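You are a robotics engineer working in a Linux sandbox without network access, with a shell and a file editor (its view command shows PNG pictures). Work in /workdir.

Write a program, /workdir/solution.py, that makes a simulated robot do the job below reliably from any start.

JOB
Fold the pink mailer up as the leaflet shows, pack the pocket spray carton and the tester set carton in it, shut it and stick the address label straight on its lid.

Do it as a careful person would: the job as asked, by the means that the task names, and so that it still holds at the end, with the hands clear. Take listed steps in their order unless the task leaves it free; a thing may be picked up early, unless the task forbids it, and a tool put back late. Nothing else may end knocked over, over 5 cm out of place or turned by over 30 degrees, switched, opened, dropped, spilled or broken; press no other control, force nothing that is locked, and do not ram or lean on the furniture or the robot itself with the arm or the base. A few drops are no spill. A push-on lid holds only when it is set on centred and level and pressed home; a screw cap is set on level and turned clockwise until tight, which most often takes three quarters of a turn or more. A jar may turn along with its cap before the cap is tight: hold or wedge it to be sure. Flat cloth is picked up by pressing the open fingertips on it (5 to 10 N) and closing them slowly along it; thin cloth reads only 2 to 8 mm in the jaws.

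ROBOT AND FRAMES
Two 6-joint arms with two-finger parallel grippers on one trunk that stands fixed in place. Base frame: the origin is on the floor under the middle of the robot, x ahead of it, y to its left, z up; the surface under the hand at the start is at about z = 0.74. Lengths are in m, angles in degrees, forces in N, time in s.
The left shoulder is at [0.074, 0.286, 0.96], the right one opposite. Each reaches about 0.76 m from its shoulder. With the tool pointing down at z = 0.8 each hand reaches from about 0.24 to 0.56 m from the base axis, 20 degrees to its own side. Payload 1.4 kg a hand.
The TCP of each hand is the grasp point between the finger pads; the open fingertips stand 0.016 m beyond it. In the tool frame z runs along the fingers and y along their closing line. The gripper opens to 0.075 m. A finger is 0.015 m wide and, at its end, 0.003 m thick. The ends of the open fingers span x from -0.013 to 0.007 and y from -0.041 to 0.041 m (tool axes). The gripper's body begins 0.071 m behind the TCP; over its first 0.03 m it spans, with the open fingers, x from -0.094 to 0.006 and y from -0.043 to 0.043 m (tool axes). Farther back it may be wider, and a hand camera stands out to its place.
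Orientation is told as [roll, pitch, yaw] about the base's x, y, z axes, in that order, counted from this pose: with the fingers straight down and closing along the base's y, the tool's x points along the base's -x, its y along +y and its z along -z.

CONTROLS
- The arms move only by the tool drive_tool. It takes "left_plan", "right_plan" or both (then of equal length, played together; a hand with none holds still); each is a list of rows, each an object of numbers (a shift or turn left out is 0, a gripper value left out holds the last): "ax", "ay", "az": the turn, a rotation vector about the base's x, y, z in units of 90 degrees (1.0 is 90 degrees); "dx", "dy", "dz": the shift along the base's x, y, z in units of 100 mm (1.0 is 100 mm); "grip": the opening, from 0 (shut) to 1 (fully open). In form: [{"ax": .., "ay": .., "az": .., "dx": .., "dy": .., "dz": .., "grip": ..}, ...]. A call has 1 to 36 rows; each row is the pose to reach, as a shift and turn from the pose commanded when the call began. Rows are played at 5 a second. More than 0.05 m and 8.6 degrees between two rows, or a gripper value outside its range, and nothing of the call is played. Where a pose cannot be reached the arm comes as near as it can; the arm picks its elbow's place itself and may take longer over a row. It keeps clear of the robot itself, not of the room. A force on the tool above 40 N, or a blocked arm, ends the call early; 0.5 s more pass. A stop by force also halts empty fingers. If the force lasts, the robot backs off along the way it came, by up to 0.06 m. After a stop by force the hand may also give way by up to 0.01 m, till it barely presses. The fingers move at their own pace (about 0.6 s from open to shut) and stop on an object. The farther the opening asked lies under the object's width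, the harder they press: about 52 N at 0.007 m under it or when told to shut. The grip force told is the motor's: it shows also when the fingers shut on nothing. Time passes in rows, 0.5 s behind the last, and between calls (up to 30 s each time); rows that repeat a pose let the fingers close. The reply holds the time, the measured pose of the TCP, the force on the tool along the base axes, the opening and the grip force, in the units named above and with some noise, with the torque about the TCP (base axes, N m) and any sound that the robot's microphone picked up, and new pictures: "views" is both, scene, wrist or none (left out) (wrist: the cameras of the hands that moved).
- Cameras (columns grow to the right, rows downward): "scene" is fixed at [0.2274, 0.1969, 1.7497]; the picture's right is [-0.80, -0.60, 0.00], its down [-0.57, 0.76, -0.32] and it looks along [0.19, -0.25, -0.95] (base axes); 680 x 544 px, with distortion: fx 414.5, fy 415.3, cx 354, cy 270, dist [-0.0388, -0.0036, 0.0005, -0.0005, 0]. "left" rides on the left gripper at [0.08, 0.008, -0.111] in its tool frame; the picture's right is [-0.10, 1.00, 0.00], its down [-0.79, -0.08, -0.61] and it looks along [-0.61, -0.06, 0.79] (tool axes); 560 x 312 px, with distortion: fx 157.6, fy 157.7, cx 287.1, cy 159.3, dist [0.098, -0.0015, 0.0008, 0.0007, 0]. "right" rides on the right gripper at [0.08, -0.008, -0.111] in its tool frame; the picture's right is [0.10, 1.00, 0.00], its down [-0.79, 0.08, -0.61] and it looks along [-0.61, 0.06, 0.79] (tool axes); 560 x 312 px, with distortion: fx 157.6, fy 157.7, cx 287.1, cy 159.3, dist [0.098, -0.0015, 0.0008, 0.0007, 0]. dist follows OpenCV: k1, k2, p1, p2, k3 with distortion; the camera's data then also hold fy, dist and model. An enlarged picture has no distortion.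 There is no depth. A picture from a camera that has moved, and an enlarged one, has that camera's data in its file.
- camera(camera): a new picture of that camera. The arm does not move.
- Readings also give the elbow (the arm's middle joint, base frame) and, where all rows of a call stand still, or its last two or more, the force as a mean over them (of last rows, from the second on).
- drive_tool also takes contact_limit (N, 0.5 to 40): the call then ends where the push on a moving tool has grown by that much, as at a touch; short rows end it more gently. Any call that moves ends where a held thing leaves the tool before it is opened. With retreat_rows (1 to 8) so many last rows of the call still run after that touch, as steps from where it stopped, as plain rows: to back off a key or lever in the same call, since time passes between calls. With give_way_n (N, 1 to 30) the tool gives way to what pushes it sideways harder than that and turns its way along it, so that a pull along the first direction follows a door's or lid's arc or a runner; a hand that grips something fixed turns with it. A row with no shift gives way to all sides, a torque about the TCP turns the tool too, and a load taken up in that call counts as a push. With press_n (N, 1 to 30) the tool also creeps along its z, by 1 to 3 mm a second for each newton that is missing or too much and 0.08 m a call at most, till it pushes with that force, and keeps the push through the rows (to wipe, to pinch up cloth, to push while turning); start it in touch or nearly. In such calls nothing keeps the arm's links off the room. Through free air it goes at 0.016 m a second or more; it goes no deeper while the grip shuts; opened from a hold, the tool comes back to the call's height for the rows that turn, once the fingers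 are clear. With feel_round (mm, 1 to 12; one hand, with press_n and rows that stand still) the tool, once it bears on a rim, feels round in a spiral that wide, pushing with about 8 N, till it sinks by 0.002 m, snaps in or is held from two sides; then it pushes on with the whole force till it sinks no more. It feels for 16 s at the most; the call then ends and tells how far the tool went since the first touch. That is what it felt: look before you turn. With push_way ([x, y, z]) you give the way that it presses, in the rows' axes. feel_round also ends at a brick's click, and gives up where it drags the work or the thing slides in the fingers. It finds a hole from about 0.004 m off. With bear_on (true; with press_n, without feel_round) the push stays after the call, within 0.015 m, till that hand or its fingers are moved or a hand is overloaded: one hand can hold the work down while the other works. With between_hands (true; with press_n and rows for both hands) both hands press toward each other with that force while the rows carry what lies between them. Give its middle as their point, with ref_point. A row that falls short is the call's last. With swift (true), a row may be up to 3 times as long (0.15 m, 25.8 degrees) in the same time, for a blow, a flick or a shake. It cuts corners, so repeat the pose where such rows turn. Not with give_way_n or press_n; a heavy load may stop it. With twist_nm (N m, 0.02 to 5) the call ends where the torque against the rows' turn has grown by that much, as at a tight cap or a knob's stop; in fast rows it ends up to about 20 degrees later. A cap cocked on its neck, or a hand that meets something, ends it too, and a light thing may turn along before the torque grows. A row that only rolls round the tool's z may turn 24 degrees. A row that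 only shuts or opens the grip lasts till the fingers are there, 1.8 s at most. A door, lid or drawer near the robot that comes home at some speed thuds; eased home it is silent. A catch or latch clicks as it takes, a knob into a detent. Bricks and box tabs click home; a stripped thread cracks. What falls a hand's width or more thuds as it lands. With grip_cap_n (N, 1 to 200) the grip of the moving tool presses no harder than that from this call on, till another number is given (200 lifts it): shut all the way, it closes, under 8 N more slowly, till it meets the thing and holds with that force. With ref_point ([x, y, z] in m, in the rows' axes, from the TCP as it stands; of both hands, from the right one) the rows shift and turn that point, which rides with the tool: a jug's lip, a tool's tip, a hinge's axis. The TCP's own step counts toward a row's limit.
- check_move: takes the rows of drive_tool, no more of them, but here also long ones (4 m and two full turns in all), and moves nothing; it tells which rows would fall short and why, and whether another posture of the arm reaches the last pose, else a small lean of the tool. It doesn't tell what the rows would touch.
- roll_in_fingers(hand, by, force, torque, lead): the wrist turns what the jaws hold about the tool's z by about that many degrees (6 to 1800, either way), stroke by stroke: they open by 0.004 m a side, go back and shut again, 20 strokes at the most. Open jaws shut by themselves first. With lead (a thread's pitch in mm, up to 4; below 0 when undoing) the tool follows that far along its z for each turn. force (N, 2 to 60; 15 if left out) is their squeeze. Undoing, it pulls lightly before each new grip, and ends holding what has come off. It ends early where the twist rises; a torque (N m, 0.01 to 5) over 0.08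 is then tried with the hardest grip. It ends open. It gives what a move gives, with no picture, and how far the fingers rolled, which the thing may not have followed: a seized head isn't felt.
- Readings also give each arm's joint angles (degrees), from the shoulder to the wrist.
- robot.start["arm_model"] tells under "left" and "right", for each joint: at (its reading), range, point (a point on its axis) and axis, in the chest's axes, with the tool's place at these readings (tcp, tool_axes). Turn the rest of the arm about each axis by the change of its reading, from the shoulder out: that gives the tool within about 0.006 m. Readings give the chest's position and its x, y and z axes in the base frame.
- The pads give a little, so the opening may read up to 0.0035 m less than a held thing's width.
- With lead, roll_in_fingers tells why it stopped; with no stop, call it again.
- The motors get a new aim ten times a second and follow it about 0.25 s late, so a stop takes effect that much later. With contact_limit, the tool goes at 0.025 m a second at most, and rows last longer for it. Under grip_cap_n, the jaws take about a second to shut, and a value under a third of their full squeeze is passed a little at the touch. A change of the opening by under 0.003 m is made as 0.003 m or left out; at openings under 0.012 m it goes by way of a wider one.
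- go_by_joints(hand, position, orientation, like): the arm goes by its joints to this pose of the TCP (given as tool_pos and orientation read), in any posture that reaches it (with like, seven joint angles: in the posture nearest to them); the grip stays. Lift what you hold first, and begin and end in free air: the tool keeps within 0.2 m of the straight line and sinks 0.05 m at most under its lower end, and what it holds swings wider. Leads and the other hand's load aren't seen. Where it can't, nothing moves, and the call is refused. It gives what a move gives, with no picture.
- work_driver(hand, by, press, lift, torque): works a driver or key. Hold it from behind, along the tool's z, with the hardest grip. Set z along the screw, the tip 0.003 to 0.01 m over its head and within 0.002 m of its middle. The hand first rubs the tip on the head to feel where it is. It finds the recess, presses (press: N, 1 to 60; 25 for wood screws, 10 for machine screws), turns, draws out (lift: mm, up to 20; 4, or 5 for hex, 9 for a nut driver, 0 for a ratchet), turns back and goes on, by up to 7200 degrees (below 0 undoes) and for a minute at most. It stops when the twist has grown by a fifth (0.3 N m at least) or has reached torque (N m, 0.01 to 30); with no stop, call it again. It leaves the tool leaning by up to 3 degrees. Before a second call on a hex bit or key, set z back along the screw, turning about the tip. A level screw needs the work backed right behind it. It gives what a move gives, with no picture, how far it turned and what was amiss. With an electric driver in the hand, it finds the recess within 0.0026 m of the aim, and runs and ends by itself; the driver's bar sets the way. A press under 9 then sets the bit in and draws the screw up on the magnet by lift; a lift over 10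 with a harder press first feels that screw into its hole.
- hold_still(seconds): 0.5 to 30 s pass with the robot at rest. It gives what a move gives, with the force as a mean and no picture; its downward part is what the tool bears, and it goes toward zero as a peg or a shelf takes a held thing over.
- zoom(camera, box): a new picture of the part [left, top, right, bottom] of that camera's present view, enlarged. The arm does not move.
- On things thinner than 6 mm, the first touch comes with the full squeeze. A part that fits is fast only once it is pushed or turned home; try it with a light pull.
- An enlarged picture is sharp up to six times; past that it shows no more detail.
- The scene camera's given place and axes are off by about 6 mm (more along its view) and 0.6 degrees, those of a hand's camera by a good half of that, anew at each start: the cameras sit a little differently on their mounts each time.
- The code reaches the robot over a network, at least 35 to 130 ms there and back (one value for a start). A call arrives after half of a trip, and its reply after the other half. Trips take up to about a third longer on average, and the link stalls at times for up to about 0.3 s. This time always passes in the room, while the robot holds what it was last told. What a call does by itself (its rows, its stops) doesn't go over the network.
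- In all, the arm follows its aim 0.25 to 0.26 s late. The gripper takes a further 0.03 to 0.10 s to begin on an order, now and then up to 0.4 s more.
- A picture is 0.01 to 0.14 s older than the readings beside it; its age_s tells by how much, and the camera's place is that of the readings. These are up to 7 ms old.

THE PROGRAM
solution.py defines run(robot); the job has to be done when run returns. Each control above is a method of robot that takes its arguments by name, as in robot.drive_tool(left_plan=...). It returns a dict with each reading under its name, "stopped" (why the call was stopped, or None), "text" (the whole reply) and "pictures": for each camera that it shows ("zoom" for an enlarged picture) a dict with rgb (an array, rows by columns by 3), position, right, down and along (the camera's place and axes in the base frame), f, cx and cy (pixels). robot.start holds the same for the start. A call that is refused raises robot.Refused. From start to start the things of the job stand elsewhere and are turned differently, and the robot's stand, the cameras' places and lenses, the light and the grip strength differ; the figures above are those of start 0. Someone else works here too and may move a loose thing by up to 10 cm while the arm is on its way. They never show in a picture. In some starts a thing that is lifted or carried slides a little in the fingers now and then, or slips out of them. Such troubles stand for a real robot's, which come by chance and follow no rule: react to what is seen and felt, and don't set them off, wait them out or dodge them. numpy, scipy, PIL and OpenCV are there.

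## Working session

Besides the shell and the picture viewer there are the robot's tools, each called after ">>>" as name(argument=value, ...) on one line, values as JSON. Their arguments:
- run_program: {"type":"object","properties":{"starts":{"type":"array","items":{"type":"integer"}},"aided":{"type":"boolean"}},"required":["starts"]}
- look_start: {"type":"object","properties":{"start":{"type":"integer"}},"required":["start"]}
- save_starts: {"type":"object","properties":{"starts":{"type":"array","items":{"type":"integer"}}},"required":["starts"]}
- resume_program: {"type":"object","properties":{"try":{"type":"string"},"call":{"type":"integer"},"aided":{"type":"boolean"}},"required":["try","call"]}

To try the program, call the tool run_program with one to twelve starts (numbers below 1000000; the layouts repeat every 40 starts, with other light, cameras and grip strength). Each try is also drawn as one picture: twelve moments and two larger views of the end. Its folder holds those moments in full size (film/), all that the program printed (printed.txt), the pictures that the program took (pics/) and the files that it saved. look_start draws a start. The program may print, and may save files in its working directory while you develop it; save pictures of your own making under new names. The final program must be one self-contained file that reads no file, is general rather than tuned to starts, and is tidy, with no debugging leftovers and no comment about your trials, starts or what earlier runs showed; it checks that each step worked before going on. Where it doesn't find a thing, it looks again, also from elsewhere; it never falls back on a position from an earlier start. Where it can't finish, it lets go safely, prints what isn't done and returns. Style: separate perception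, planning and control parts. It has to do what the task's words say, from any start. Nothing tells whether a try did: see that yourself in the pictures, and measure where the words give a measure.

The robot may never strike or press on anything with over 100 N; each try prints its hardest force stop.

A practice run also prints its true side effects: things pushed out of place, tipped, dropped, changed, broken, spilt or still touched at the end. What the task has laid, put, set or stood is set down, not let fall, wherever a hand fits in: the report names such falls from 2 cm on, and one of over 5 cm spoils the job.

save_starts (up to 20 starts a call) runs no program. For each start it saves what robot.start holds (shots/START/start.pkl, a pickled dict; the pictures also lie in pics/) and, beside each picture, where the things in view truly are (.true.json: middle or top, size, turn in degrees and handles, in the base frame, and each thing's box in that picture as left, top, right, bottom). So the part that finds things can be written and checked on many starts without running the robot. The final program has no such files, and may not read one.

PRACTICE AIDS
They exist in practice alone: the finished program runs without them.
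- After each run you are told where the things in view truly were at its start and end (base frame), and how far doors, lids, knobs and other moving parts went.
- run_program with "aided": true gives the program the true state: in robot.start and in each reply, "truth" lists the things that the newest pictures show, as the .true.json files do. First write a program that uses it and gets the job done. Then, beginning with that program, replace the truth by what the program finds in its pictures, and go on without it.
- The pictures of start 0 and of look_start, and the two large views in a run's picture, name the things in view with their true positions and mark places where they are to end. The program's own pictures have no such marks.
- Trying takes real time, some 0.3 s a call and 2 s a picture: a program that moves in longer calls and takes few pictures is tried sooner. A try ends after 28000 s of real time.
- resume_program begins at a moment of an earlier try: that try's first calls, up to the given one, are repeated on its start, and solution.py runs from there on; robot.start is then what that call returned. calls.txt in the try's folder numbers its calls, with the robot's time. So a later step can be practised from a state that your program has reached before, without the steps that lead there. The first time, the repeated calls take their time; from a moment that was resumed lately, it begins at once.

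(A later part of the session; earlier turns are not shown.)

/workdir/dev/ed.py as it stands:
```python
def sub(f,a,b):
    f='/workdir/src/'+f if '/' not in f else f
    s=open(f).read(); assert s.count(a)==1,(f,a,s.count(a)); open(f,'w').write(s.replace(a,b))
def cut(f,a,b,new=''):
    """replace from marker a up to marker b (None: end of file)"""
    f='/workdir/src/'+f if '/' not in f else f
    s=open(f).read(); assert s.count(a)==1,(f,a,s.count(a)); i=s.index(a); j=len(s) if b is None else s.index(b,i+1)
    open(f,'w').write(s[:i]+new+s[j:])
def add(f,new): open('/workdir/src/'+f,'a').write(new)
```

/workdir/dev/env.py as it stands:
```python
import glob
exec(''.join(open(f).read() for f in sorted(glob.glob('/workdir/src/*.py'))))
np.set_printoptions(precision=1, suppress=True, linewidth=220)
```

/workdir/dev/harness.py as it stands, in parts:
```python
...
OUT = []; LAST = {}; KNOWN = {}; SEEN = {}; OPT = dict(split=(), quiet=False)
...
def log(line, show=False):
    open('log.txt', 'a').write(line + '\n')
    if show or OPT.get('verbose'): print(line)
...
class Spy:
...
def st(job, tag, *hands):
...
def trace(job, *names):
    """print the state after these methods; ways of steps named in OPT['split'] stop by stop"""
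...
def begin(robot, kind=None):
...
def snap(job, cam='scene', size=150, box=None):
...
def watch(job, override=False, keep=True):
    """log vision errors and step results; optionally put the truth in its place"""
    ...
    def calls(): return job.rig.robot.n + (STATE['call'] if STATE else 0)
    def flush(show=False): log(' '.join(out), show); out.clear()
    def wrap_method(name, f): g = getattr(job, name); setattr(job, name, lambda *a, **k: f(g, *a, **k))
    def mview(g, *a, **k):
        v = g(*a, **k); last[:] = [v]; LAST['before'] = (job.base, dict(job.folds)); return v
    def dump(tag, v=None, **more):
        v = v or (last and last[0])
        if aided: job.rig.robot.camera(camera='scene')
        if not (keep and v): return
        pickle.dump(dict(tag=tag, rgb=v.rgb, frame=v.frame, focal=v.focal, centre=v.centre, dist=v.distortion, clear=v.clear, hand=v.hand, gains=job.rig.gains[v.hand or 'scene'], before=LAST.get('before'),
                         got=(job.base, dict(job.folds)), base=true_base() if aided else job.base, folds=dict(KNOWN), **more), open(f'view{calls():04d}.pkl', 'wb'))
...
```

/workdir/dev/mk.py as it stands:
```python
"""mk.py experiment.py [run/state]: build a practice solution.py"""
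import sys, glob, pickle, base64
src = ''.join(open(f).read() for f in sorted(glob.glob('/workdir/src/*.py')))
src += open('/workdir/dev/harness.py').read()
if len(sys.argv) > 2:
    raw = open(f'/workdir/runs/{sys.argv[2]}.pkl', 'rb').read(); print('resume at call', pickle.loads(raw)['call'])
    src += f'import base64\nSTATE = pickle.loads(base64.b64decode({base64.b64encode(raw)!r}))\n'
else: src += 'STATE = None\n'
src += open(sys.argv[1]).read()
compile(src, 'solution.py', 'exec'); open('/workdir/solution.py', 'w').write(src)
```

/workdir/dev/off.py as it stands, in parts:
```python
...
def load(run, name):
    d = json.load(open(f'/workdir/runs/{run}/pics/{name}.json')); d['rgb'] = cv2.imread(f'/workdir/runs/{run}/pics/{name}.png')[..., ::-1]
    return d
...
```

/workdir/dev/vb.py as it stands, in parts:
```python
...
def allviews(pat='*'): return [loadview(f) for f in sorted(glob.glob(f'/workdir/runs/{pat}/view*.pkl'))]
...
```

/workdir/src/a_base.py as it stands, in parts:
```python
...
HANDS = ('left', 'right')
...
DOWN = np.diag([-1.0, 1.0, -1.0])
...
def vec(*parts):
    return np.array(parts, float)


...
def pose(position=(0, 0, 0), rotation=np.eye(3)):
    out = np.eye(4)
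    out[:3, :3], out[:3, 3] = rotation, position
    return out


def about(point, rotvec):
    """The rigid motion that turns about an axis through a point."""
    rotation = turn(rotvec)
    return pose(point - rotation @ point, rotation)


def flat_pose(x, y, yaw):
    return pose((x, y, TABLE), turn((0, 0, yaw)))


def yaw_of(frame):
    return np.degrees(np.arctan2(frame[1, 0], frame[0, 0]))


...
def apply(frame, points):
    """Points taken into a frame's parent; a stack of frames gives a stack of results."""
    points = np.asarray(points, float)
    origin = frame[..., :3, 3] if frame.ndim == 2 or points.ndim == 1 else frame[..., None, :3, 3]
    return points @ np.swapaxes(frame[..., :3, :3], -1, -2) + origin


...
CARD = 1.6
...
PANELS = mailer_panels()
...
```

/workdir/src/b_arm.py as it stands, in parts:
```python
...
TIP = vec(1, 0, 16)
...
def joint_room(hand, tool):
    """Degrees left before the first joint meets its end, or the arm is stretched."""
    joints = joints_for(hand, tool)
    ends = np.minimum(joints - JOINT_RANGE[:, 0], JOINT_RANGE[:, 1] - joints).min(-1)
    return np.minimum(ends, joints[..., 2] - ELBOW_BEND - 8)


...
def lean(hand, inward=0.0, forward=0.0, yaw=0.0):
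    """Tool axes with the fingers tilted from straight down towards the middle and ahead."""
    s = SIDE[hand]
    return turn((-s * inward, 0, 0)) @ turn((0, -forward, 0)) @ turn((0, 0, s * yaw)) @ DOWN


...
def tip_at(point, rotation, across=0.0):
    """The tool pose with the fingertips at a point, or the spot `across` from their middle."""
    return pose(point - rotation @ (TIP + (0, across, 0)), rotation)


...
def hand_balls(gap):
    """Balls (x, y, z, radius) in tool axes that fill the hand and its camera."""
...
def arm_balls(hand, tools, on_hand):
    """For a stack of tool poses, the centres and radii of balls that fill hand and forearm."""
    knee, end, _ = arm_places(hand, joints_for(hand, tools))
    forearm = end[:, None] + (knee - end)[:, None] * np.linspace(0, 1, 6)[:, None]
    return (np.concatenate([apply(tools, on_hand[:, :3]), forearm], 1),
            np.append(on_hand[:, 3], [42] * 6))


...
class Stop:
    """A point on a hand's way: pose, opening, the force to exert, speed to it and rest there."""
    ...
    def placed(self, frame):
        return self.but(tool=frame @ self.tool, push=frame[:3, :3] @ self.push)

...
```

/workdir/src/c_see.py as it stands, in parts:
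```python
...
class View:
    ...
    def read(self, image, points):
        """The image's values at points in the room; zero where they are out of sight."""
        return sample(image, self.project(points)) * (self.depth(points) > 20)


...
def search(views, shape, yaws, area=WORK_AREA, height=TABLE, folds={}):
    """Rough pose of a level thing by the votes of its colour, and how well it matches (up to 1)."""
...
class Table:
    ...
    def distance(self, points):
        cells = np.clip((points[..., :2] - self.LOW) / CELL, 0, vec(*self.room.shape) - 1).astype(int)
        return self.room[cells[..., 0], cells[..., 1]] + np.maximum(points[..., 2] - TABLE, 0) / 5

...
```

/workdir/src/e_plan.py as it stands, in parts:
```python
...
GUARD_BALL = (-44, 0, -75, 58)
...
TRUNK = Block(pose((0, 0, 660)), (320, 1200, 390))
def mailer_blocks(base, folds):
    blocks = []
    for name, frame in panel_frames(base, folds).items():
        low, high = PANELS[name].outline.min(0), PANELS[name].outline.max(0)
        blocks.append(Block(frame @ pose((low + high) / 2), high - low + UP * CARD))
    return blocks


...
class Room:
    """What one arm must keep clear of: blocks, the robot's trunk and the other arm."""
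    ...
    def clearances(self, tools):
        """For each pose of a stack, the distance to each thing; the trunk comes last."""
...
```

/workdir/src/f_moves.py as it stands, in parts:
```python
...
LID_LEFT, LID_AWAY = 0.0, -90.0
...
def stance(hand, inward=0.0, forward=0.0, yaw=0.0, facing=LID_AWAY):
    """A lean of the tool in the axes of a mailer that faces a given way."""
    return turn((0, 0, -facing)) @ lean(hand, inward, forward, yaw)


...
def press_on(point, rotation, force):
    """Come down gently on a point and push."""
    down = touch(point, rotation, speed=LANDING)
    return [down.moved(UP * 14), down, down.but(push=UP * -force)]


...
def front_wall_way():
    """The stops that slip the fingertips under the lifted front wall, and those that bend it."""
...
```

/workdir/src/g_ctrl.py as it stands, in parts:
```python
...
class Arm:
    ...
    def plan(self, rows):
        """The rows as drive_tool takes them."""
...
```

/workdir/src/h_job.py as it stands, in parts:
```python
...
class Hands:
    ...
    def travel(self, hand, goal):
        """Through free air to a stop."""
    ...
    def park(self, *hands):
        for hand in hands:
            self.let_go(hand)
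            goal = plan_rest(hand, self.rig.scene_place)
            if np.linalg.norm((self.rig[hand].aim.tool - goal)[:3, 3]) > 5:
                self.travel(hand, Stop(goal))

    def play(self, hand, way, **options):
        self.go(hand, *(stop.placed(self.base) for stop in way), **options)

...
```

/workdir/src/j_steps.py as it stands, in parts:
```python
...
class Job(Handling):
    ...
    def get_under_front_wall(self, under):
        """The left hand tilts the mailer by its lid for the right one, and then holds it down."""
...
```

```bash
cd /workdir; cat > /tmp/p.py <<'E'
exec(open('/workdir/dev/ed.py').read())
sub('/workdir/dev/harness.py',"def flush(show=False): log(' '.join(out), show); out.clear()",
"""def flush(show=False):
        o = []
        for x in out:
            x = x.replace("the arm would meet the robot's bo", 'BO').replace('the arm would meet the other arm', 'OTHER')
            key = re.sub(r'row \\d+', '', x)[:22]
            if not (o and x[:1] in 'c!' and key == o[-1][0]): o.append((key, x))
        log(' '.join(x for _, x in o), show); out.clear()""")
E
python /tmp/p.py; cat > dev/lg.py <<'E'
import sys,re
def show(run, lines=None):
    L=open(f'/workdir/runs/{run}/log.txt').read().split('\n'); o=''
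    for l in L:
        l=re.sub(r"(check\(row \d+: [^(]*?(\([^)]*?)? ?){2,}(?=[!A-Zlrm]|$)",lambda m:m.group(0)[:45]+'.. ',l)
        l=re.sub(r"(!\((left|right) hand short.*?\) ){2,}",lambda m:m.group(0)[:70]+'.. ',l)
        o+= l[:int(sys.argv[2]) if len(sys.argv)>2 else 260]+(' ' if not l.startswith('[') else '\n') if not l.startswith('FAIL') else l[:330]+'\n'
    print(o)
show(sys.argv[1])
E
python dev/lg.py 083_start0 | head -16; python dev/lg.py 083_start2 | head -18;  python dev/lg.py 083_start3
```

```text
calibrate  put_aside tester la<-5,1,1> sp<1,-2,0> te<-1,3,0> la<-5,1,1> te<2,8,-0> MOVED te<2,8,-1> te<-9,4,0>  FAIL put_aside spray: a hand was stopped on its way check(row 4: the arm would meet the robot's b.. rm would meet the robot's bo sp<3,-8,0> MOVED sp<3,-6,-1> check(row 1: the arm would meet the robot's b.. rm would meet the robot's bo check(row 2: the arm would meet the robot's b.. rm would meet the robot's bo check(row 2: the a
FAIL put_aside spray: a hand was stopped on its way CLEAR@109(a hand was stopped on its way) check(row 7: the arm would meet the robot's b.. rm would meet the robot's bo check(row 8: the arm would meet the robot's b.. rm would meet the robot's b check(row 11: the arm would meet the robot's b !(left hand short: row 7 (row 7: the 
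FAIL put_aside spray: a hand was stopped on its way CLEAR@126(a hand was stopped on its way) check(row 7: the arm would meet the robot's b.. rm would meet the robot's bo check(row 8: the arm would meet the robot's b.. rm would meet the robot's b check(row 11: the arm would meet the robot's b !(left hand short: row 7 (row 7: the 
FAIL lay_out_blank: a hand was stopped on its way 
lay_out_blank(405,-41,1) CLEAR@143(a hand was stopped on its way)  calibrate  [s3 205]
raise_back_wall r<-2,0,0> l<-1,0,-0> m<1,1,1 B79/80> B=80 [s4 232]
raise_front_wall l<-2,5,1> r<-2,1,0> m<1,1,0 F84/83> B=73 F=83 [s5 264]
bring l front(405,0,-90) l<-2,5,0> F=89 [s6 274]
fold_ear r front r<-2,-1,0> m<-3,-3,0 fe+90/95> fe+=95 [s7 286]
fold_ear r back l<-3,-1,0> r<-3,-2,0 B71/88> m<-1,-2,0 be+85/88> B=87 be+=88 F=83 L=3 [s8 309]
roll_side_wall r r<-1,-3,0> m<2,-1,-0 o+90/90> be+=89 fe+=89 i+=101 o+=90 t+=78 [s9 330]
lock_side_wall r r<2,-1,-0> !(heard: click) B=89 F=88 i+=91 t+=88 [s10 339]
bring r front(401,1,-89) r<0,-2,1> MOVED r<1,-1,1> L=1 [s11 358]
fold_ear l front l<-2,-2,0> m<-2,-3,0 fe-85/92> fe-=92 [s12 370]
fold_ear l back l<-2,-3,0> m<-3,-2,-0 be-85/89> be-=89 [s13 382]
roll_side_wall l l<-3,-2,-0> m<-5,-2,1 o-90/90> fe-=89 i-=98 o-=90 t-=81 [s14 403]
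calibrate  FAIL put_aside spray: the spray carton slipped from the fingers la<2,-6,-0> sp<1,2,-0> te<2,0,-1> la<2,-6,-0> sp<1,3,-1> !!STOP@42(stopped in row 3 (left hand): the held thing left the tool; the comman) 
put_aside spray CLEAR@45(the spray carton slipped from the fingers) sp<1,3,-0> sp<-1,5,-1>  put_aside tester te<-1,2,-1> te<0,0,-1>  lay_out_blank(434,19,9)  calibrate  [s3 160]
FAIL raise_back_wall: the back wall does not stand r<-3,-0,-0> l<-1,2,-0> CLEAR@175(the fingers missed the card) m<-0,-0,0 B0/0> 
raise_back_wall CLEAR@186(the back wall does not stand) r<-3,-0,-0> l<-1,2,-0> m<-0,1,0 B80/80> B=80 [s4 216]
raise_front_wall l<-2,7,0> MOVED l<-1,7,0> r<-3,-0,-1> m<-0,1,-0 F84/84> B=73 F=84 [s5 256]
bring l front(435,105,-90) l<-0,7,-0> MOVED l<-1,7,-0> F=90 [s6 273]
fold_ear r front r<-1,-1,-0> m<-1,-1,0 fe+85/93> fe+=93 [s7 285]
fold_ear r back l<-3,-2,0 fe+85/93> r<-0,-1,-0> m<-1,-2,-0 be+90/94> B=87 be+=94 F=84 L=3 [s8 308]
roll_side_wall r r<-1,-2,-0> m<2,-0,-1 o+90/90> be+=89 fe+=89 i+=98 o+=90 t+=81 [s9 329]
lock_side_wall r r<2,-0,-1> !(heard: click) F=88 i+=86 L=1 t+=93 [s10 338]
bring r front(405,0,-90) check(row 24: joint 4 at its end (1 is at the.. r<1,-1,-0> B=88 [s11 356]
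fold_ear l front l<-2,-2,-1> m<-3,-2,0 fe-90/90> fe-=90 [s12 368]
fold_ear l back l<-2,-2,-0> m<-2,-2,0 be-85/87> be-=87 fe-=88 [s13 380]
roll_side_wall l l<-1,-2,-0> !(heard: click) m<-4,-2,0 o-90/90> be-=89 fe-=89 i-=97 o-=90 t-=82 [s14 401]
lock_side_wall l  [s15 403]
FAIL pack spray: the spray carton slipped from the fingers l<-4,-2,0> sp<-3,4,-1> !!STOP@421(stopped in row 5 (left hand): the held thing left the tool; the comman) 
FAIL pack spray: the purple thing is nowhere to be seen CLEAR@425(the spray carton slipped from the fingers) check(row 27: joint 6 at its end (1 is at the.. l<-3,-2,0> 
FAIL pack spray: the purple thing is nowhere to be seen CLEAR@467(the purple thing is nowhere to be seen) l<-3,-2,-0> 
calibrate  lay_out_blank(498,-104,-1) la<4,-2,1> sp<4,-0,0> te<-1,-0,1> la<4,-2,1> sp<3,-4,-0>  calibrate  [s3 109]
raise_back_wall r<-2,-2,0> l<-1,0,-0> m<-0,0,-0 B83/82> B=82 [s4 136]
FAIL raise_front_wall: the front wall does not stand l<-0,3,0> r<-1,-1,-1> m<-0,-1,-0 F36/38> B=75 F=38
FAIL raise_front_wall: the front wall does not stand CLEAR@169(the front wall does not stand) l<-0,3,-0> !(right hand short: row 11 (row 11: the arm would meet the other arm; .. r<-3,2,0> check(row 1: the arm would meet the other arm.. rm would meet the other arm; check(row 14: the arm can't take that pose fro !(right hand short
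FAIL raise_front_wall: the front wall does not stand CLEAR@224(the front wall does not stand) l<-3,15,0> MOVED l<-1,21,0> MOVED l<-1,21,0> !!STOP@257(stopped in row 36 (left hand): the force on the tool passed its limit ) CLEAR@257(a hand was stopped on its way) m<0,-0,0 F36/37> B=72 be-=-2
GAVE UP in step 5: the front wall does not stand END t=479 B72 be+-1 be--2 F37 fe+0 fe-0 i+0 i-0 L-0 o+0 o--0 t+-0 t-1 T0 sp(0,299,89)z9 te(188,268,-157)z8 la(-128,-307,-132)z75 {'name': 'address label', 'centre': [0.431, -0.392, 0.815], 'size': [0.06, 0.08, 0.0], 'yaw': -121.0, 'tilt': 0, 'foot_top_z': [0.815, 0.816]}  
```

View /workdir/runs/083_start3/film.png

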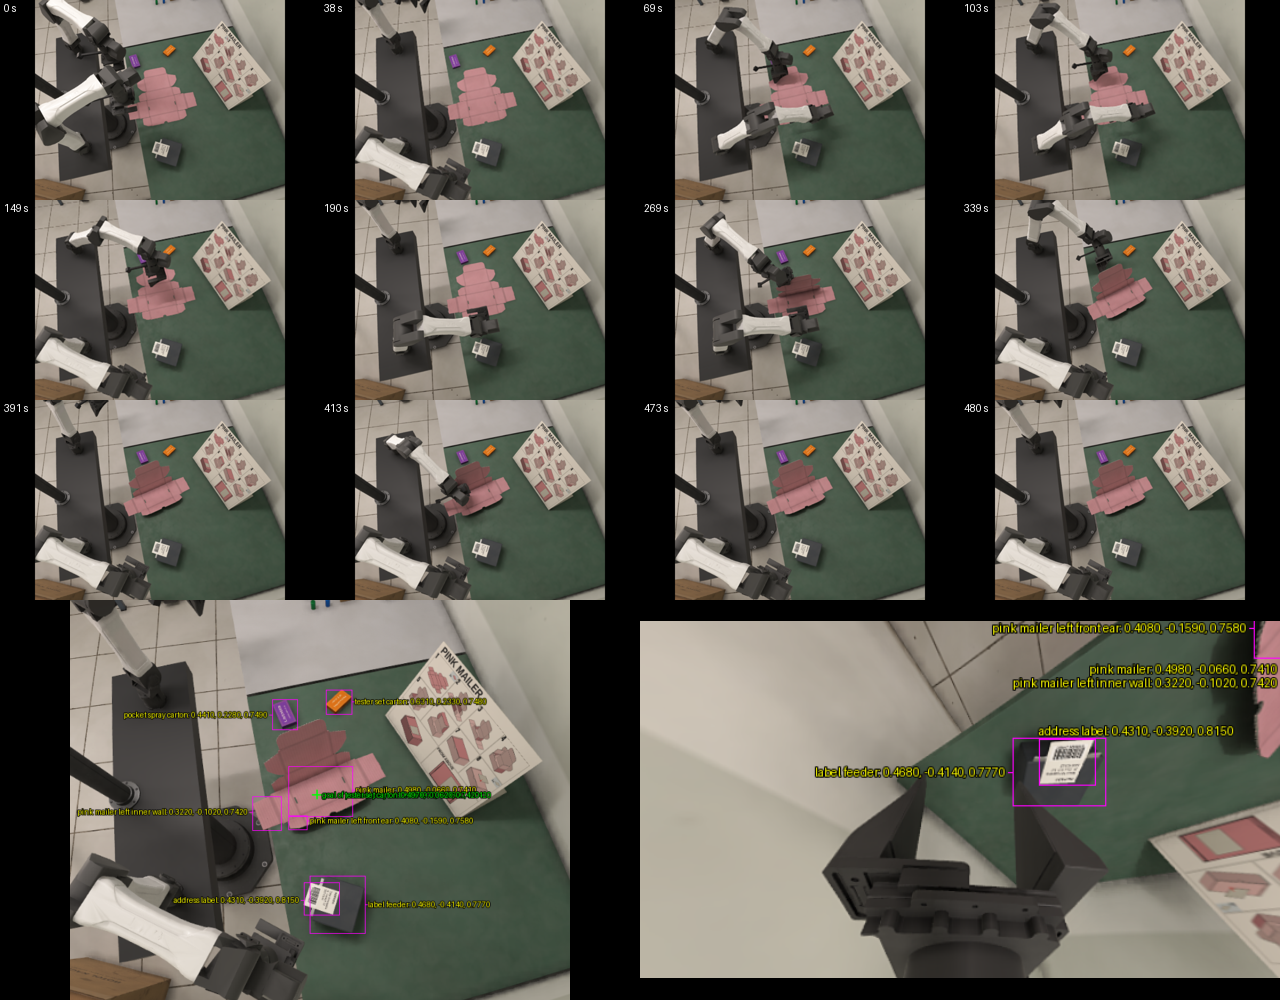

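```bash
cd /workdir; cat > dev/x2.py <<'E'
def run(robot):
    job = begin(robot); job.park(*HANDS); arm = job.rig['left']; res = []; rng = np.random.default_rng(1)
    job.travel('left', Stop(tip_at(vec(380, 250, 900), DOWN)))
    for k in range(260):
        R = lean('left', rng.uniform(-15, 55), rng.uniform(-15, 50), rng.uniform(-100, 100)); y = rng.uniform(-20, 430); z = rng.uniform(745, 900) if k % 2 else rng.uniform(745, 770)
        tools = np.array([tip_at(vec(x, y, z), R) for x in range(420, 90, -10)])
        ok = joint_room('left', tools) > 3
        if not ok[0]: continue
        tools = tools[:np.argmin(np.append(ok, False))]
        t = robot.check_move(left_plan=arm.plan([Stop(t, 75) for t in tools]))['text']
        m = re.search(r'row (\d+): ([^(;]*)', t)
        res.append((tools, int(m[1]) if m else 0, m[2] if m else ''))
    pickle.dump(res, open('guard.pkl', 'wb')); print(len(res))
E
python dev/mk.py dev/x2.py
```

```text
(no output)
```

>>> run_program(starts=[0], aided=true)

```text
start 0: the program ran to its end; ended at 50 s after 257 calls; force stops 0; side effects: none; picture: runs/084_start0/film.png
truly, at the start (base frame, m): pink mailer middle [0.38, -0.168, 0.741], turned 91.0 degrees; pocket spray carton middle [0.27, 0.19, 0.749], turned -132.0 degrees; pink mailer inside top [0.376, -0.168, 0.742], turned 91.0 degrees; tester set carton middle [0.451, 0.222, 0.748], turned 76.0 degrees; address label middle [0.459, -0.388, 0.815], turned -117.0 degrees; pink mailer back wall middle [0.299, -0.169, 0.741], turned to -0.0 degrees (shut 90.0, open 0.0); pink mailer left back ear middle [0.302, -0.275, 0.741], turned to 0.0 degrees (shut 90.0, open 0.0); pink mailer left outer wall middle [0.381, -0.284, 0.741], turned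 to -0.0 degrees (shut 90.0, open 0.0); pink mailer lid middle [0.22, -0.17, 0.741], turned to -0.0 degrees (shut 90.0, open 0.0); pink mailer left wall top middle [0.382, -0.316, 0.741], turned to -0.0 degrees (shut 90.0, open 0.0); pink mailer right inner wall middle [0.378, 0.012, 0.741], turned to -0.0 degrees (shut 90.0, open 0.0); pink mailer left lid wing middle [0.221, -0.268, 0.741], turned to 0.0 degrees (shut 90.0, open 0.0); pink mailer right back ear middle [0.3, -0.062, 0.741], turned to 0.0 degrees (shut 90.0, open 0.0); pink mailer right wall top middle [0.378, -0.019, 0.741], turned to -0.0 degrees (shut 90.0, open 0.0); pink mailer right lid wing middle [0.218, -0.071, 0.741], turned to 0.0 degrees (shut 90.0, open 0.0); pink mailer front wall middle [0.46, -0.167, 0.741], turned to 0.0 degrees (shut 90.0, open 0.0)
truly, at the end (base frame, m): pink mailer middle [0.38, -0.168, 0.741], turned 91.0 degrees; pocket spray carton middle [0.27, 0.19, 0.749], turned -132.0 degrees; pink mailer inside top [0.376, -0.168, 0.742], turned 91.0 degrees; tester set carton middle [0.451, 0.222, 0.748], turned 76.0 degrees; address label middle [0.459, -0.388, 0.815], turned -117.0 degrees; pink mailer right inner wall middle [0.378, 0.012, 0.741], turned to -0.0 degrees (shut 90.0, open 0.0); pink mailer left inner wall middle [0.382, -0.348, 0.741], turned to -0.0 degrees (shut 90.0, open 0.0); pink mailer left wall top middle [0.382, -0.316, 0.741], turned to -0.0 degrees (shut 90.0, open 0.0); label feeder middle [0.497, -0.407, 0.777], turned -117.0 degrees; pink mailer left back ear middle [0.302, -0.275, 0.741], turned to 0.0 degrees (shut 90.0, open 0.0); pink mailer right wall top middle [0.378, -0.019, 0.741], turned to -0.0 degrees (shut 90.0, open 0.0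); pink mailer left lid wing middle [0.221, -0.268, 0.741], turned to 0.0 degrees (shut 90.0, open 0.0); pink mailer left outer wall middle [0.381, -0.284, 0.741], turned to -0.0 degrees (shut 90.0, open 0.0); pink mailer right outer wall middle [0.379, -0.051, 0.741], turned to -0.0 degrees (shut 90.0, open 0.0); pink mailer right front ear middle [0.458, -0.06, 0.741], turned to -0.0 degrees (shut 90.0, open 0.0); pink mailer right back ear middle [0.3, -0.062, 0.741], turned to 0.0 degrees (shut 90.0, open 0.0)
truly, parts that move: pink mailer back wall turns from 90 (shut) to 0 (open) degrees: -0 at the start, -0 to -0 on the way, -0 at the end; pink mailer left back ear turns from 90 (shut) to 0 (open) degrees: 0 at the start, 0 to 0 on the way, 0 at the end; pink mailer left outer wall turns from 90 (shut) to 0 (open) degrees: -0 at the start, -0 to -0 on the way, -0 at the end; pink mailer lid turns from 90 (shut) to 0 (open) degrees: -0 at the start, -0 to -0 on the way, -0 at the end; pink mailer left wall top turns from 90 (shut) to 0 (open) degrees: -0 at the start, -0 to -0 on the way, -0 at the end; pink mailer right inner wall turns from 90 (shut) to 0 (open) degrees: -0 at the start, -0 to -0 on the way, -0 at the end; pink mailer left lid wing turns from 90 (shut) to 0 (open) degrees: 0 at the start, 0 to 0 on the way, 0 at the end; pink mailer right back ear turns from 90 (shut) to 0 (open) degrees: 0 at the start, 0 to 0 on the way, 0 at the end
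251
```

```bash
cd /workdir; cat > /tmp/g.py <<'E'
exec(open('/workdir/dev/off.py').read())
from collections import Counter
res=pickle.load(open('runs/084_start0/guard.pkl','rb')); print(Counter(r[2] for r in res))
room=Room('left',hand_balls(75),[]); rows=[]
for tools,k,why in res:
    if 'body' in why and k>1:
        t=tools[k-1]; c,r=arm_balls('left',t[None],room.on_hand); d=TRUNK.distance(c[0])-r; i=d.argmin()
        rows.append((d[i],i,*c[0][i],*apply(t,(85,0,-118)),*apply(t,GUARD_BALL[:3])))
rows=np.array(sorted(rows)); np.set_printoptions(precision=0,suppress=True,linewidth=200); print(len(room.on_hand),len(rows)); print(rows[::3])
free=[room.clearances(t[:k-1 if k else None]).min() for t,k,w in res if k!=1]; print(np.sort(free)[:30])
E
python /tmp/g.py
```

```text
Counter({"the arm would meet the robot's body": 214, '': 37})
37 214
[[-105.    0.  113.  485.  762.  100.  449.  892.  113.  485.  762.]
 [ -60.   36.  124.  529.  817.  124.  529.  817.  226.  444.  847.]
 [ -53.   36.   91.  483.  826.   91.  483.  826.  216.  439.  856.]
 [ -39.   36.  145.  380.  774.  145.  380.  774.  262.  391.  842.]
 [ -38.   36.  146.  168.  778.  146.  168.  778.  235.   85.  840.]
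 [ -29.   36.  155.  517.  797.  155.  517.  797.  231.  414.  843.]
 [ -22.   33.  164.  492.  879.  169.  354.  873.  227.  465.  819.]
 [ -20.   17.   60.  491.  850.   57.  436. 1024.   93.  492.  905.]
 [ -18.   36.  166.  118.  787.  166.  118.  787.  261.   37.  841.]
 [ -18.   36.  166.  115.  787.  166.  115.  787.  289.  127.  845.]
 [ -17.   36.  167.   97.  841.  167.   97.  841.  244.   29.  929.]
 [ -16.   36.  167.  294.  858.  167.  294.  858.  283.  250.  803.]
 [ -15.   36.  169.  330.  804.  169.  330.  804.  291.  386.  825.]
 [ -15.   36.  169.  232.  838.  169.  232.  838.  243.  119.  858.]
 [ -14.   36.  170.   84.  851.  170.   84.  851.  287.   18.  834.]
 [ -14.   36.  170.  118.  808.  170.  118.  808.  248.   13.  845.]
 [ -14.   36.  170.  379.  833.  170.  379.  833.  300.  341.  843.]
 [ -13.   30.  163.  410.  843.  192.  341.  931.  215.  443.  843.]
 [ -13.   36.  171.   -8.  796.  171.   -8.  796.  284.   36.  857.]
 [ -12.    1.  153.  159.  759.  100.  150.  910.  218.  155.  842.]
 [ -12.   21.  164.  412.  816.  205.  261.  900.  212.  383.  842.]
 [ -12.   36.  157.  422.  867.  157.  422.  867.  291.  400.  869.]
 [ -12.   30.  164.  356.  844.  187.  268.  914.  209.  393.  867.]
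 [ -11.   16.  165.  232.  848.  235.  359.  803.  220.  234.  856.]
 [ -11.   36.  173.  106.  813.  173.  106.  813.  302.  125.  850.]
 [ -11.   36.  173.  156.  833.  173.  156.  833.  308.  140.  823.]
 [ -11.    1.  155.  354.  739.  119.  351.  895.  227.  371.  815.]
 [ -10.   36.  174.  266.  795.  174.  266.  795.  296.  238.  847.]
 [ -10.   13.  166.  316.  824.  231.  256.  912.  222.  350.  814.]
 [  -9.   30.  167.  317.  826.  153.  238.  909.  227.  326.  836.]
 [  -9.   13.  167.  197.  784.  197.  168.  901.  230.  215.  778.]
 [  -8.   36.  176.  195.  853.  176.  195.  853.  309.  221.  855.]
 [  -8.   36.  176.    9.  856.  176.    9.  856.  308.   41.  864.]
 [  -8.   13.  168.  217.  812.  198.  136.  902.  229.  240.  820.]
 [  -8.   28.  168.   -7.  825.  148.   90.  883.  227.  -13.  844.]
 [  -8.   36.  176.   41.  818.  176.   41.  818.  298.   83.  861.]
 [  -7.    1.  158.  131.  765.   96.   58.  892.  217.   79.  835.]
 [  -7.   36.  177.  328.  855.  177.  328.  855.  307.  368.  857.]
 [  -7.    2.  158.  177.  759.  105.  238.  896.  222.  199.  840.]
 [  -7.   32.  174.   95.  875.  195.  220.  847.  213.   86.  834.]
 [  -6.   14.  170.   20.  842.  189.  143.  834.  228.   18.  872.]
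 [  -6.   13.  170.  350.  851.   66.  372.  916.  197.  337.  909.]
 [  -6.   36.  110.  356.  873.  110.  356.  873.  244.  343.  860.]
 [  -6.   13.  170.  448.  827.  171.  344.  894.  236.  446.  833.]
 [  -5.    6.  162.  208.  860.  161.  290.  977.  197.  169.  926.]
 [  -5.    2.  160.  371.  850.   68.  417.  972.  199.  388.  946.]
 [  -5.   30.  171.  445.  826.  185.  368.  911.  229.  467.  829.]
 [  -5.   30.  169.  340.  862.  187.  298.  968.  218.  378.  862.]
 [  -4.   21.  172.  259.  837.  230.  119.  931.  224.  229.  851.]
 [  -4.    2.  161.  307.  848.  177.  404.  973.  202.  275.  940.]
 [  -4.   21.  172.  256.  812.  236.  132.  924.  226.  231.  831.]
 [  -4.   10.  168.   35.  861.  193.  158.  905.  201.   24.  923.]
 [  -4.   22.  172.   93.  850.  233.  229.  800.  222.  106.  857.]
 [  -3.    5.  168.  268.  845.  207.  181.  952.  215.  308.  903.]
 [  -3.   10.  171.   87.  855.  176.  205.  916.  235.   86.  886.]
 [  -3.   30.  173.  167.  826.  100.   99.  883.  225.  140.  847.]
 [  -2.   36.  170.  419.  874.  170.  419.  874.  276.  463.  802.]
 [  -2.    9.  170.  293.  862.  132.  184.  928.  200.  301.  925.]
 [  -2.    1.  163.  293.  742.  127.  265.  894.  234.  302.  819.]
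 [  -2.    6.  169.   92.  846.  107.  196.  923.  212.  110.  916.]
 [  -1.   13.  175.  158.  848.  182.   48.  906.  232.  171.  877.]
 [  -1.    1.  165.  116.  856.   78.  191.  968.  196.  124.  957.]
 [  -0.   36.  184.   54.  829.  184.   54.  829.  261.  166.  840.]
 [   1.   14.  168.  295.  870.  117.  391.  930.  205.  287.  924.]
 [   3.   10.  176.  277.  860.  120.  394.  889.  209.  296.  920.]
 [   6.   37.  184.  259.  896.  223.  107.  867.  291.  195.  790.]
 [  12.   36.   84.  392.  891.   84.  392.  891.  201.  410.  959.]
 [  17.    2.  144.  225.  878.  113.  302. 1014.  206.  217.  962.]
 [  26.    2.  131.  370.  887.  172.  482.  993.  180.  347.  977.]
 [  35.    1.  162.  377.  896.  108.  314. 1032.  221.  371.  983.]
 [  41.   13.  179.  382.  908.  136.  271.  943.  205.  385.  969.]
 [  60.   36.  122.  260.  939.  122.  260.  939.  220.  180.  989.]]
[-100.  -64.  -55.  -53.  -52.  -50.  -47.  -38.  -35.  -32.  -29.  -29.  -29.  -28.  -28.  -23.  -20.  -19.  -19.  -19.  -16.  -15.  -15.  -14.  -14.  -10.  -10.  -10.  -10.  -10.]
```

```bash
cd /workdir; sed -n '39,43p;416,422p' runs/083_start2/calls.txt | cut -c1-260; python - <<'E'
exec(open('/workdir/dev/off.py').read())
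s=pickle.load(open('runs/083_start2/s15.pkl','rb')); print({k:(v[:2,3].round(),round(yaw_of(v))) for k,v in s['job']['places'].items()}, s['table']['near'], s['table']['left'])
for k in range(20):
    t=json.load(open(glob.glob(f'shots/{k}/pics/*scene.true.json')[0])); t=t['things'] if isinstance(t,dict) else t
    print(k,[(round(x['centre'][0]*1000),round(x['centre'][1]*1000),round(x['yaw'])) for x in t if 'carton' in x['name']],end='; ')
E
```

```text
39 83.3 s camera
40 84.9 s drive_tool
41 88.8 s drive_tool
42 91.1 s drive_tool
43 92.0 s drive_tool
416 899.6 s camera
417 901.2 s drive_tool
418 904.7 s drive_tool
419 906.0 s drive_tool
420 907.4 s check_move
421 910.4 s drive_tool
422 918.4 s drive_tool
{'label': (array([ 387., -297.]), -103), 'spray': (array([318., 319.]), 0), 'tester': (array([561., 318.]), 179)} 276.0 336.0
0 [(270, 190, -132), (451, 222, 76)]; 1 [(435, 255, 137), (613, 194, -76)]; 2 [(349, 158, 20), (463, 245, -15)]; 3 [(385, 206, 97), (631, 233, -146)]; 4 [(242, 289, -132), (520, 275, 1)]; 5 [(327, 306, 28), (528, 297, -125)]; 6 [(274, 252, 51), (448, 224, 4)]; 7 [(369, 295, -34), (517, 297, -145)]; 8 [(312, 270, -3), (465, 223, -25)]; 9 [(376, 257, 57), (226, 242, 61)]; 10 [(397, 320, -111), (558, 330, -47)]; 11 [(256, 326, 38), (409, 368, -105)]; 12 [(400, 293, 7), (500, 311, -100)]; 13 [(455, 360, 97), (633, 167, 99)]; 14 [(261, 303, -180), (401, 308, 153)]; 15 [(317, 301, 79), (447, 301, 22)]; 16 [(441, 219, 39), (560, 308, -55)]; 17 [(281, 172, 77), (472, 195, 159)]; 18 [(380, 272, -138), (620, 220, 113)]; 19 [(377, 347, 168), (584, 355, -75)]; 
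```

```bash
cd /workdir; cat > dev/x2.py <<'E'
def run(robot):
    job = begin(robot); watch(job); under, bend = front_wall_way()
    trace(job, 'hold', 'let_go')
    job.get_under_front_wall(under); st(job, 'under', 'right', 'left'); snap(job, size=130)
    for k, s in enumerate(bend[:11]):
        job.play('right', [s])
        if k in (1, 3, 4, 5, 6, 8, 10): st(job, f'b{k}', 'right', 'left')
        if k in (3, 5): snap(job, size=130)
    print(OUT)
E
python dev/mk.py dev/x2.py 083_start3/s4
```

```text
resume at call 136
```

>>> resume_program(try="083_start3", call=136, aided=true)

```text
start 3: the program ran to its end; ended at 317 s after 58 calls; force stops 0; side effects: order box is still touched; order box front is still touched; picture: runs/085_start3/film.png
truly, at the start (base frame, m): pink mailer middle [0.496, -0.137, 0.741], turned -1.0 degrees; pocket spray carton middle [0.385, 0.206, 0.749], turned 97.0 degrees; pink mailer inside top [0.496, -0.133, 0.742], turned -1.0 degrees; tester set carton middle [0.631, 0.233, 0.748], turned -146.0 degrees; address label middle [0.431, -0.392, 0.815], turned -121.0 degrees; pink mailer left inner wall middle [0.316, -0.134, 0.741], turned to -0.0 degrees (shut 90.0, open 0.0); pink mailer left lid wing middle [0.4, 0.025, 0.741], turned to 0.0 degrees (shut 90.0, open 0.0); pink mailer left wall top middle [0.347, -0.135, 0.741], turned to -0.0 degrees (shut 90.0, open 0.0); pink mailer left outer wall middle [0.379, -0.135, 0.741], turned to -0.0 degrees (shut 90.0, open 0.0); pink mailer left back ear middle [0.39, -0.057, 0.741], turned to 0.0 degrees (shut 90.0, open 0.0); pink mailer left front ear middle [0.388, -0.214, 0.741], turned to -0.0 degrees (shut 90.0, open 0.0); pink mailer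 lid middle [0.498, 0.022, 0.741], turned to -0.0 degrees (shut 90.0, open 0.0); pink mailer tuck flap middle [0.499, 0.098, 0.741], turned to -0.0 degrees (shut 90.0, open 0.0); pink mailer front wall middle [0.494, -0.217, 0.741], turned to 0.0 degrees (shut 90.0, open 0.0); pink mailer back wall middle [0.497, -0.057, 0.741], turned to -0.0 degrees (shut 90.0, open 0.0); label feeder middle [0.468, -0.414, 0.777], turned -121.0 degrees
truly, at the end (base frame, m): pink mailer middle [0.491, -0.099, 0.741], turned 2.0 degrees; pocket spray carton middle [0.441, 0.228, 0.749], turned 100.0 degrees; pink mailer inside top [0.491, -0.095, 0.742], turned 2.0 degrees; tester set carton middle [0.631, 0.233, 0.748], turned -146.0 degrees; address label middle [0.431, -0.392, 0.815], turned -121.0 degrees; pink mailer front wall middle [0.492, -0.13, 0.762], turned to 134.4 degrees (shut 90.0, open 0.0); pink mailer back wall middle [0.489, -0.041, 0.77], turned to 76.7 degrees (shut 90.0, open 0.0); pink mailer left outer wall middle [0.375, -0.104, 0.741], turned to 0.0 degrees (shut 90.0, open 0.0); pink mailer right front ear middle [0.599, -0.127, 0.761], turned to -1.1 degrees (shut 90.0, open 0.0); pink mailer left front ear middle [0.386, -0.136, 0.761], turned to -1.1 degrees (shut 90.0, open 0.0); pink mailer right outer wall middle [0.607, -0.094, 0.741], turned to 0.0 degrees (shut 90.0, open 0.0); pink mailer left wall top middle [0.343, -0.105, 0.741], turned to -0.0 degrees (shut 90.0, open 0.0); pink mailer right back ear middle [0.595, -0.037, 0.768], turned to -0.8 degrees (shut 90.0, open 0.0); pink mailer left lid wing middle [0.389, -0.028, 0.847], turned to 0.0 degrees (shut 90.0, open 0.0); pink mailer lid middle [0.488, -0.024, 0.847], turned to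 0.6 degrees (shut 90.0, open 0.0); pink mailer right wall top middle [0.639, -0.093, 0.741], turned to -0.0 degrees (shut 90.0, open 0.0)
truly, parts that move: pink mailer left inner wall turns from 90 (shut) to 0 (open) degrees: -0 at the start, -0 to -0 on the way, -0 at the end; pink mailer left lid wing turns from 90 (shut) to 0 (open) degrees: 0 at the start, 0 to 0 on the way, 0 at the end; pink mailer left wall top turns from 90 (shut) to 0 (open) degrees: -0 at the start, -0 to -0 on the way, -0 at the end; pink mailer left outer wall turns from 90 (shut) to 0 (open) degrees: -0 at the start, -0 to 0.2 on the way, 0 at the end; pink mailer left back ear turns from 90 (shut) to 0 (open) degrees: 0 at the start, -10.6 to 0.3 on the way, -0.8 at the end; pink mailer left front ear turns from 90 (shut) to 0 (open) degrees: -0 at the start, -11.3 to 0.4 on the way, -1.1 at the end; pink mailer lid turns from 90 (shut) to 0 (open) degrees: -0 at the start, -6.6 to 10.7 on the way, 0.6 at the end; pink mailer tuck flap turns from 90 (shut) to 0 (open) degrees: -0 at the start, -0 to 3.8 on the way, 0.3 at the end
hold lid: l[-47 50 146] lag[-3 1 -7] F[0 0 -6] g2 box[1 -4 0]y1 B=89
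let_go: l[-51 105 215] lag[0 -1 2] F[0 0 1] g44 box[-5 -1 9]y1t9 B=79
under: r[36 -101 0] lag[-1 5 4] F[-1 0 1] g0 l[-48 17 10] lag[-2 3 -7] F[-1 1 -17] g0 box[-6 1 0]y2 B=77 F=15
b1: r[36 -94 14] lag[-1 2 6] F[0 1 3] g0 l[-48 17 10] lag[-2 3 -7] F[-1 1 -17] g0 box[-6 1 0]y2 F=28
b3: r[36 -79 32] lag[-1 2 6] F[0 3 2] g0 l[-48 17 10] lag[-2 3 -7] F[-1 1 -17] g0 box[-6 1 0]y2 F=51
b4: r[35 -70 37] lag[0 3 6] F[-1 4 2] g0 l[-48 17 10] lag[-2 3 -7] F[-1 1 -17] g0 box[-6 1 0]y2 F=64
b5: r[36 -57 42] lag[-1 2 4] F[0 4 1] g0 l[-48 17 10] lag[-2 3 -7] F[-1 1 -17] g0 box[-6 1 0]y2 F=81
b6: r[34 -45 39] lag[1 1 7] F[0 3 0] g0 l[-48 17 10] lag[-2 3 -7] F[-1 1 -17] g0 box[-6 2 0]y2 F=98
b8: r[34 -27 32] lag[1 4 4] F[-1 3 -2] g0 l[-48 17 10] lag[-2 3 -7] F[-1 1 -17] g0 box[-6 2 0]y2 F=126
b10: r[34 -22 29] lag[1 0 7] F[0 1 0] g0 l[-48 17 10] lag[-2 3 -7] F[-1 1 -17] g0 box[-6 2 0]y2 F=134
['l<-1,2,0>', 'r<-1,-1,-0>']
```

```bash
cd /workdir; sed -n '137,170p' runs/083_start3/calls.txt | awk '{printf "%s:%s:%s ", $1,$2,substr($4,1,2)}'; python - <<'E'
exec(open('/workdir/dev/vb.py').read())
for v,d in allviews('083_start3'): print(d['name'],d['tag'][0],d['base'][:2,3].round(),round(yaw_of(d['base']),1),round(d['folds'].get('front',0)),end=' | ')
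E
ls runs/083_start3/film | head -20
```

```text
137:250.5:ch 138:254.8:dr 139:254.9:ca 140:255.3:ca 141:256.6:ch 142:261.8:dr 143:261.9:ca 144:265.5:dr 145:265.8:ch 146:268.6:dr 147:268.7:ca 148:269.1:ca 149:269.3:ch 150:272.2:dr 151:275.4:dr 152:277.3:dr 153:278.5:dr 154:281.1:dr 155:282.1:ch 156:288.1:dr 157:290.8:dr 158:298.7:dr 159:306.5:dr 160:311.0:dr 161:312.8:dr 162:313.9:ch 163:321.7:dr 164:323.3:dr 165:323.5:ch 166:326.9:dr 167:327.0:ca 168:327.1:zo 169:332.1:ca 170:332.2:zo 083:113 look [ 500. -108.] -1.9 0 | 083:121 look [ 500. -108.] -1.9 0 | 083:136 measure [ 500. -108.] -1.9 1 | 083:140 look [ 500. -108.] -1.9 1 | 083:148 look [ 500. -109.] -0.9 1 | 083:169 measure [498. -94.] 15.1 38 | 083:176 look [498. -94.] 15.1 38 | 083:187 look [498. -94.] 15.1 38 | 083:224 measure [481. -77.] 11.1 37 | 083:235 look [481. -77.] 11.1 37 | 083:240 moved [482. -78.] 11.1 37 | 083:245 look [482. -77.] 11.1 37 | 083:250 moved [498. -78.] 11.1 37 | 083:255 look [498. -75.] 10.1 37 | 083:266 measure [500. -76.] 10.1 37 | 00_0s.png
01_38s.png
02_69s.png
03_103s.png
04_149s.png
05_190s.png
06_269s.png
07_339s.png
08_391s.png
09_413s.png
10_473s.png
11_480s.png
```

```bash
cd /workdir; cat > /tmp/h.py <<'E'
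exec(open('/workdir/dev/off.py').read())
def clear(base, hold, inw, fw, yaw, du, fr=0):
    L=press_on(vec(*hold,CARD+1), stance('left',inw,fw,yaw,facing=LID_LEFT),15)[-1].placed(base).tool
    under,bend=front_wall_way()
    R=np.array([ (about(apply(s.tool,TIP),(0,-fr,0))@s.tool if 1 else 0) for s in bend]); R=base@pose((du,0,0))@R
    room=Room('right',hand_balls(0),[],arm_balls('left',L[None],np.vstack([GUARD_BALL,hand_balls(0)])))
    c=room.clearances(R); own=Room('left',hand_balls(0),mailer_blocks(base,{'back':77})[2:5]+[mailer_blocks(base,{'back':77})[k] for k in (10,16)]).clearances(L[None])[0]
    return round(c[:,0].min()), round(own[:-1].min()), round(own[-1]), round(joint_room('left',L)), round(joint_room('right',R).min())
print(list(PANELS))
for b in (flat_pose(400,-40,0),flat_pose(498,-104,0)):
  for a in [((-50,20),-8,32,0,0),((-30,20),-8,32,0,-20),((-20,20),-8,40,0,-20),((-10,20),-8,48,0,-15),((-20,20),-8,45,0,-20,-15),((-10,20),-8,50,0,-20,-15),((-10,20),-8,50,0,-10,-15),((0,20),-8,55,0,-10,-15),((0,20),-8,55,0,-10,0)]:
    print(a,clear(b,*a),end=' | ')
  print()
E
python /tmp/h.py; grep -rh "short by" runs/083_start3/*.txt | head -2 | cut -c1-400
```

```text
['base', 'front', 'back', 'lid', 'tuck', 'front ear+', 'back ear+', 'outer+', 'top+', 'inner+', 'wing+', 'front ear-', 'back ear-', 'outer-', 'top-', 'inner-', 'wing-']
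((-50, 20), -8, 32, 0, 0) (32, 17, 24, 58, 38) | ((-30, 20), -8, 32, 0, -20) (13, 17, 44, 58, 38) | ((-20, 20), -8, 40, 0, -20) (17, 14, 46, 52, 38) | ((-10, 20), -8, 48, 0, -15) (23, 12, 50, 46, 38) | ((-20, 20), -8, 45, 0, -20, -15) (31, 13, 42, 48, 31) | ((-10, 20), -8, 50, 0, -20, -15) (28, 11, 49, 44, 31) | ((-10, 20), -8, 50, 0, -10, -15) (36, 11, 49, 44, 29) | ((0, 20), -8, 55, 0, -10, -15) (31, 9, 58, 41, 29) | ((0, 20), -8, 55, 0, -10, 0) (27, 9, 58, 41, 38) | 
((-50, 20), -8, 32, 0, 0) (32, 17, 122, 32, 9) | ((-30, 20), -8, 32, 0, -20) (13, 17, 142, 23, 18) | ((-20, 20), -8, 40, 0, -20) (17, 14, 144, 36, 18) | ((-10, 20), -8, 48, 0, -15) (23, 12, 148, 46, 17) | ((-20, 20), -8, 45, 0, -20, -15) (31, 13, 140, 44, -12) | ((-10, 20), -8, 50, 0, -20, -15) (28, 11, 147, 47, -12) | ((-10, 20), -8, 50, 0, -10, -15) (36, 11, 147, 47, -11) | ((0, 20), -8, 55, 0, -10, -15) (31, 9, 153, 44, -11) | ((0, 20), -8, 55, 0, -10, 0) (27, 9, 153, 44, 15) | 
```

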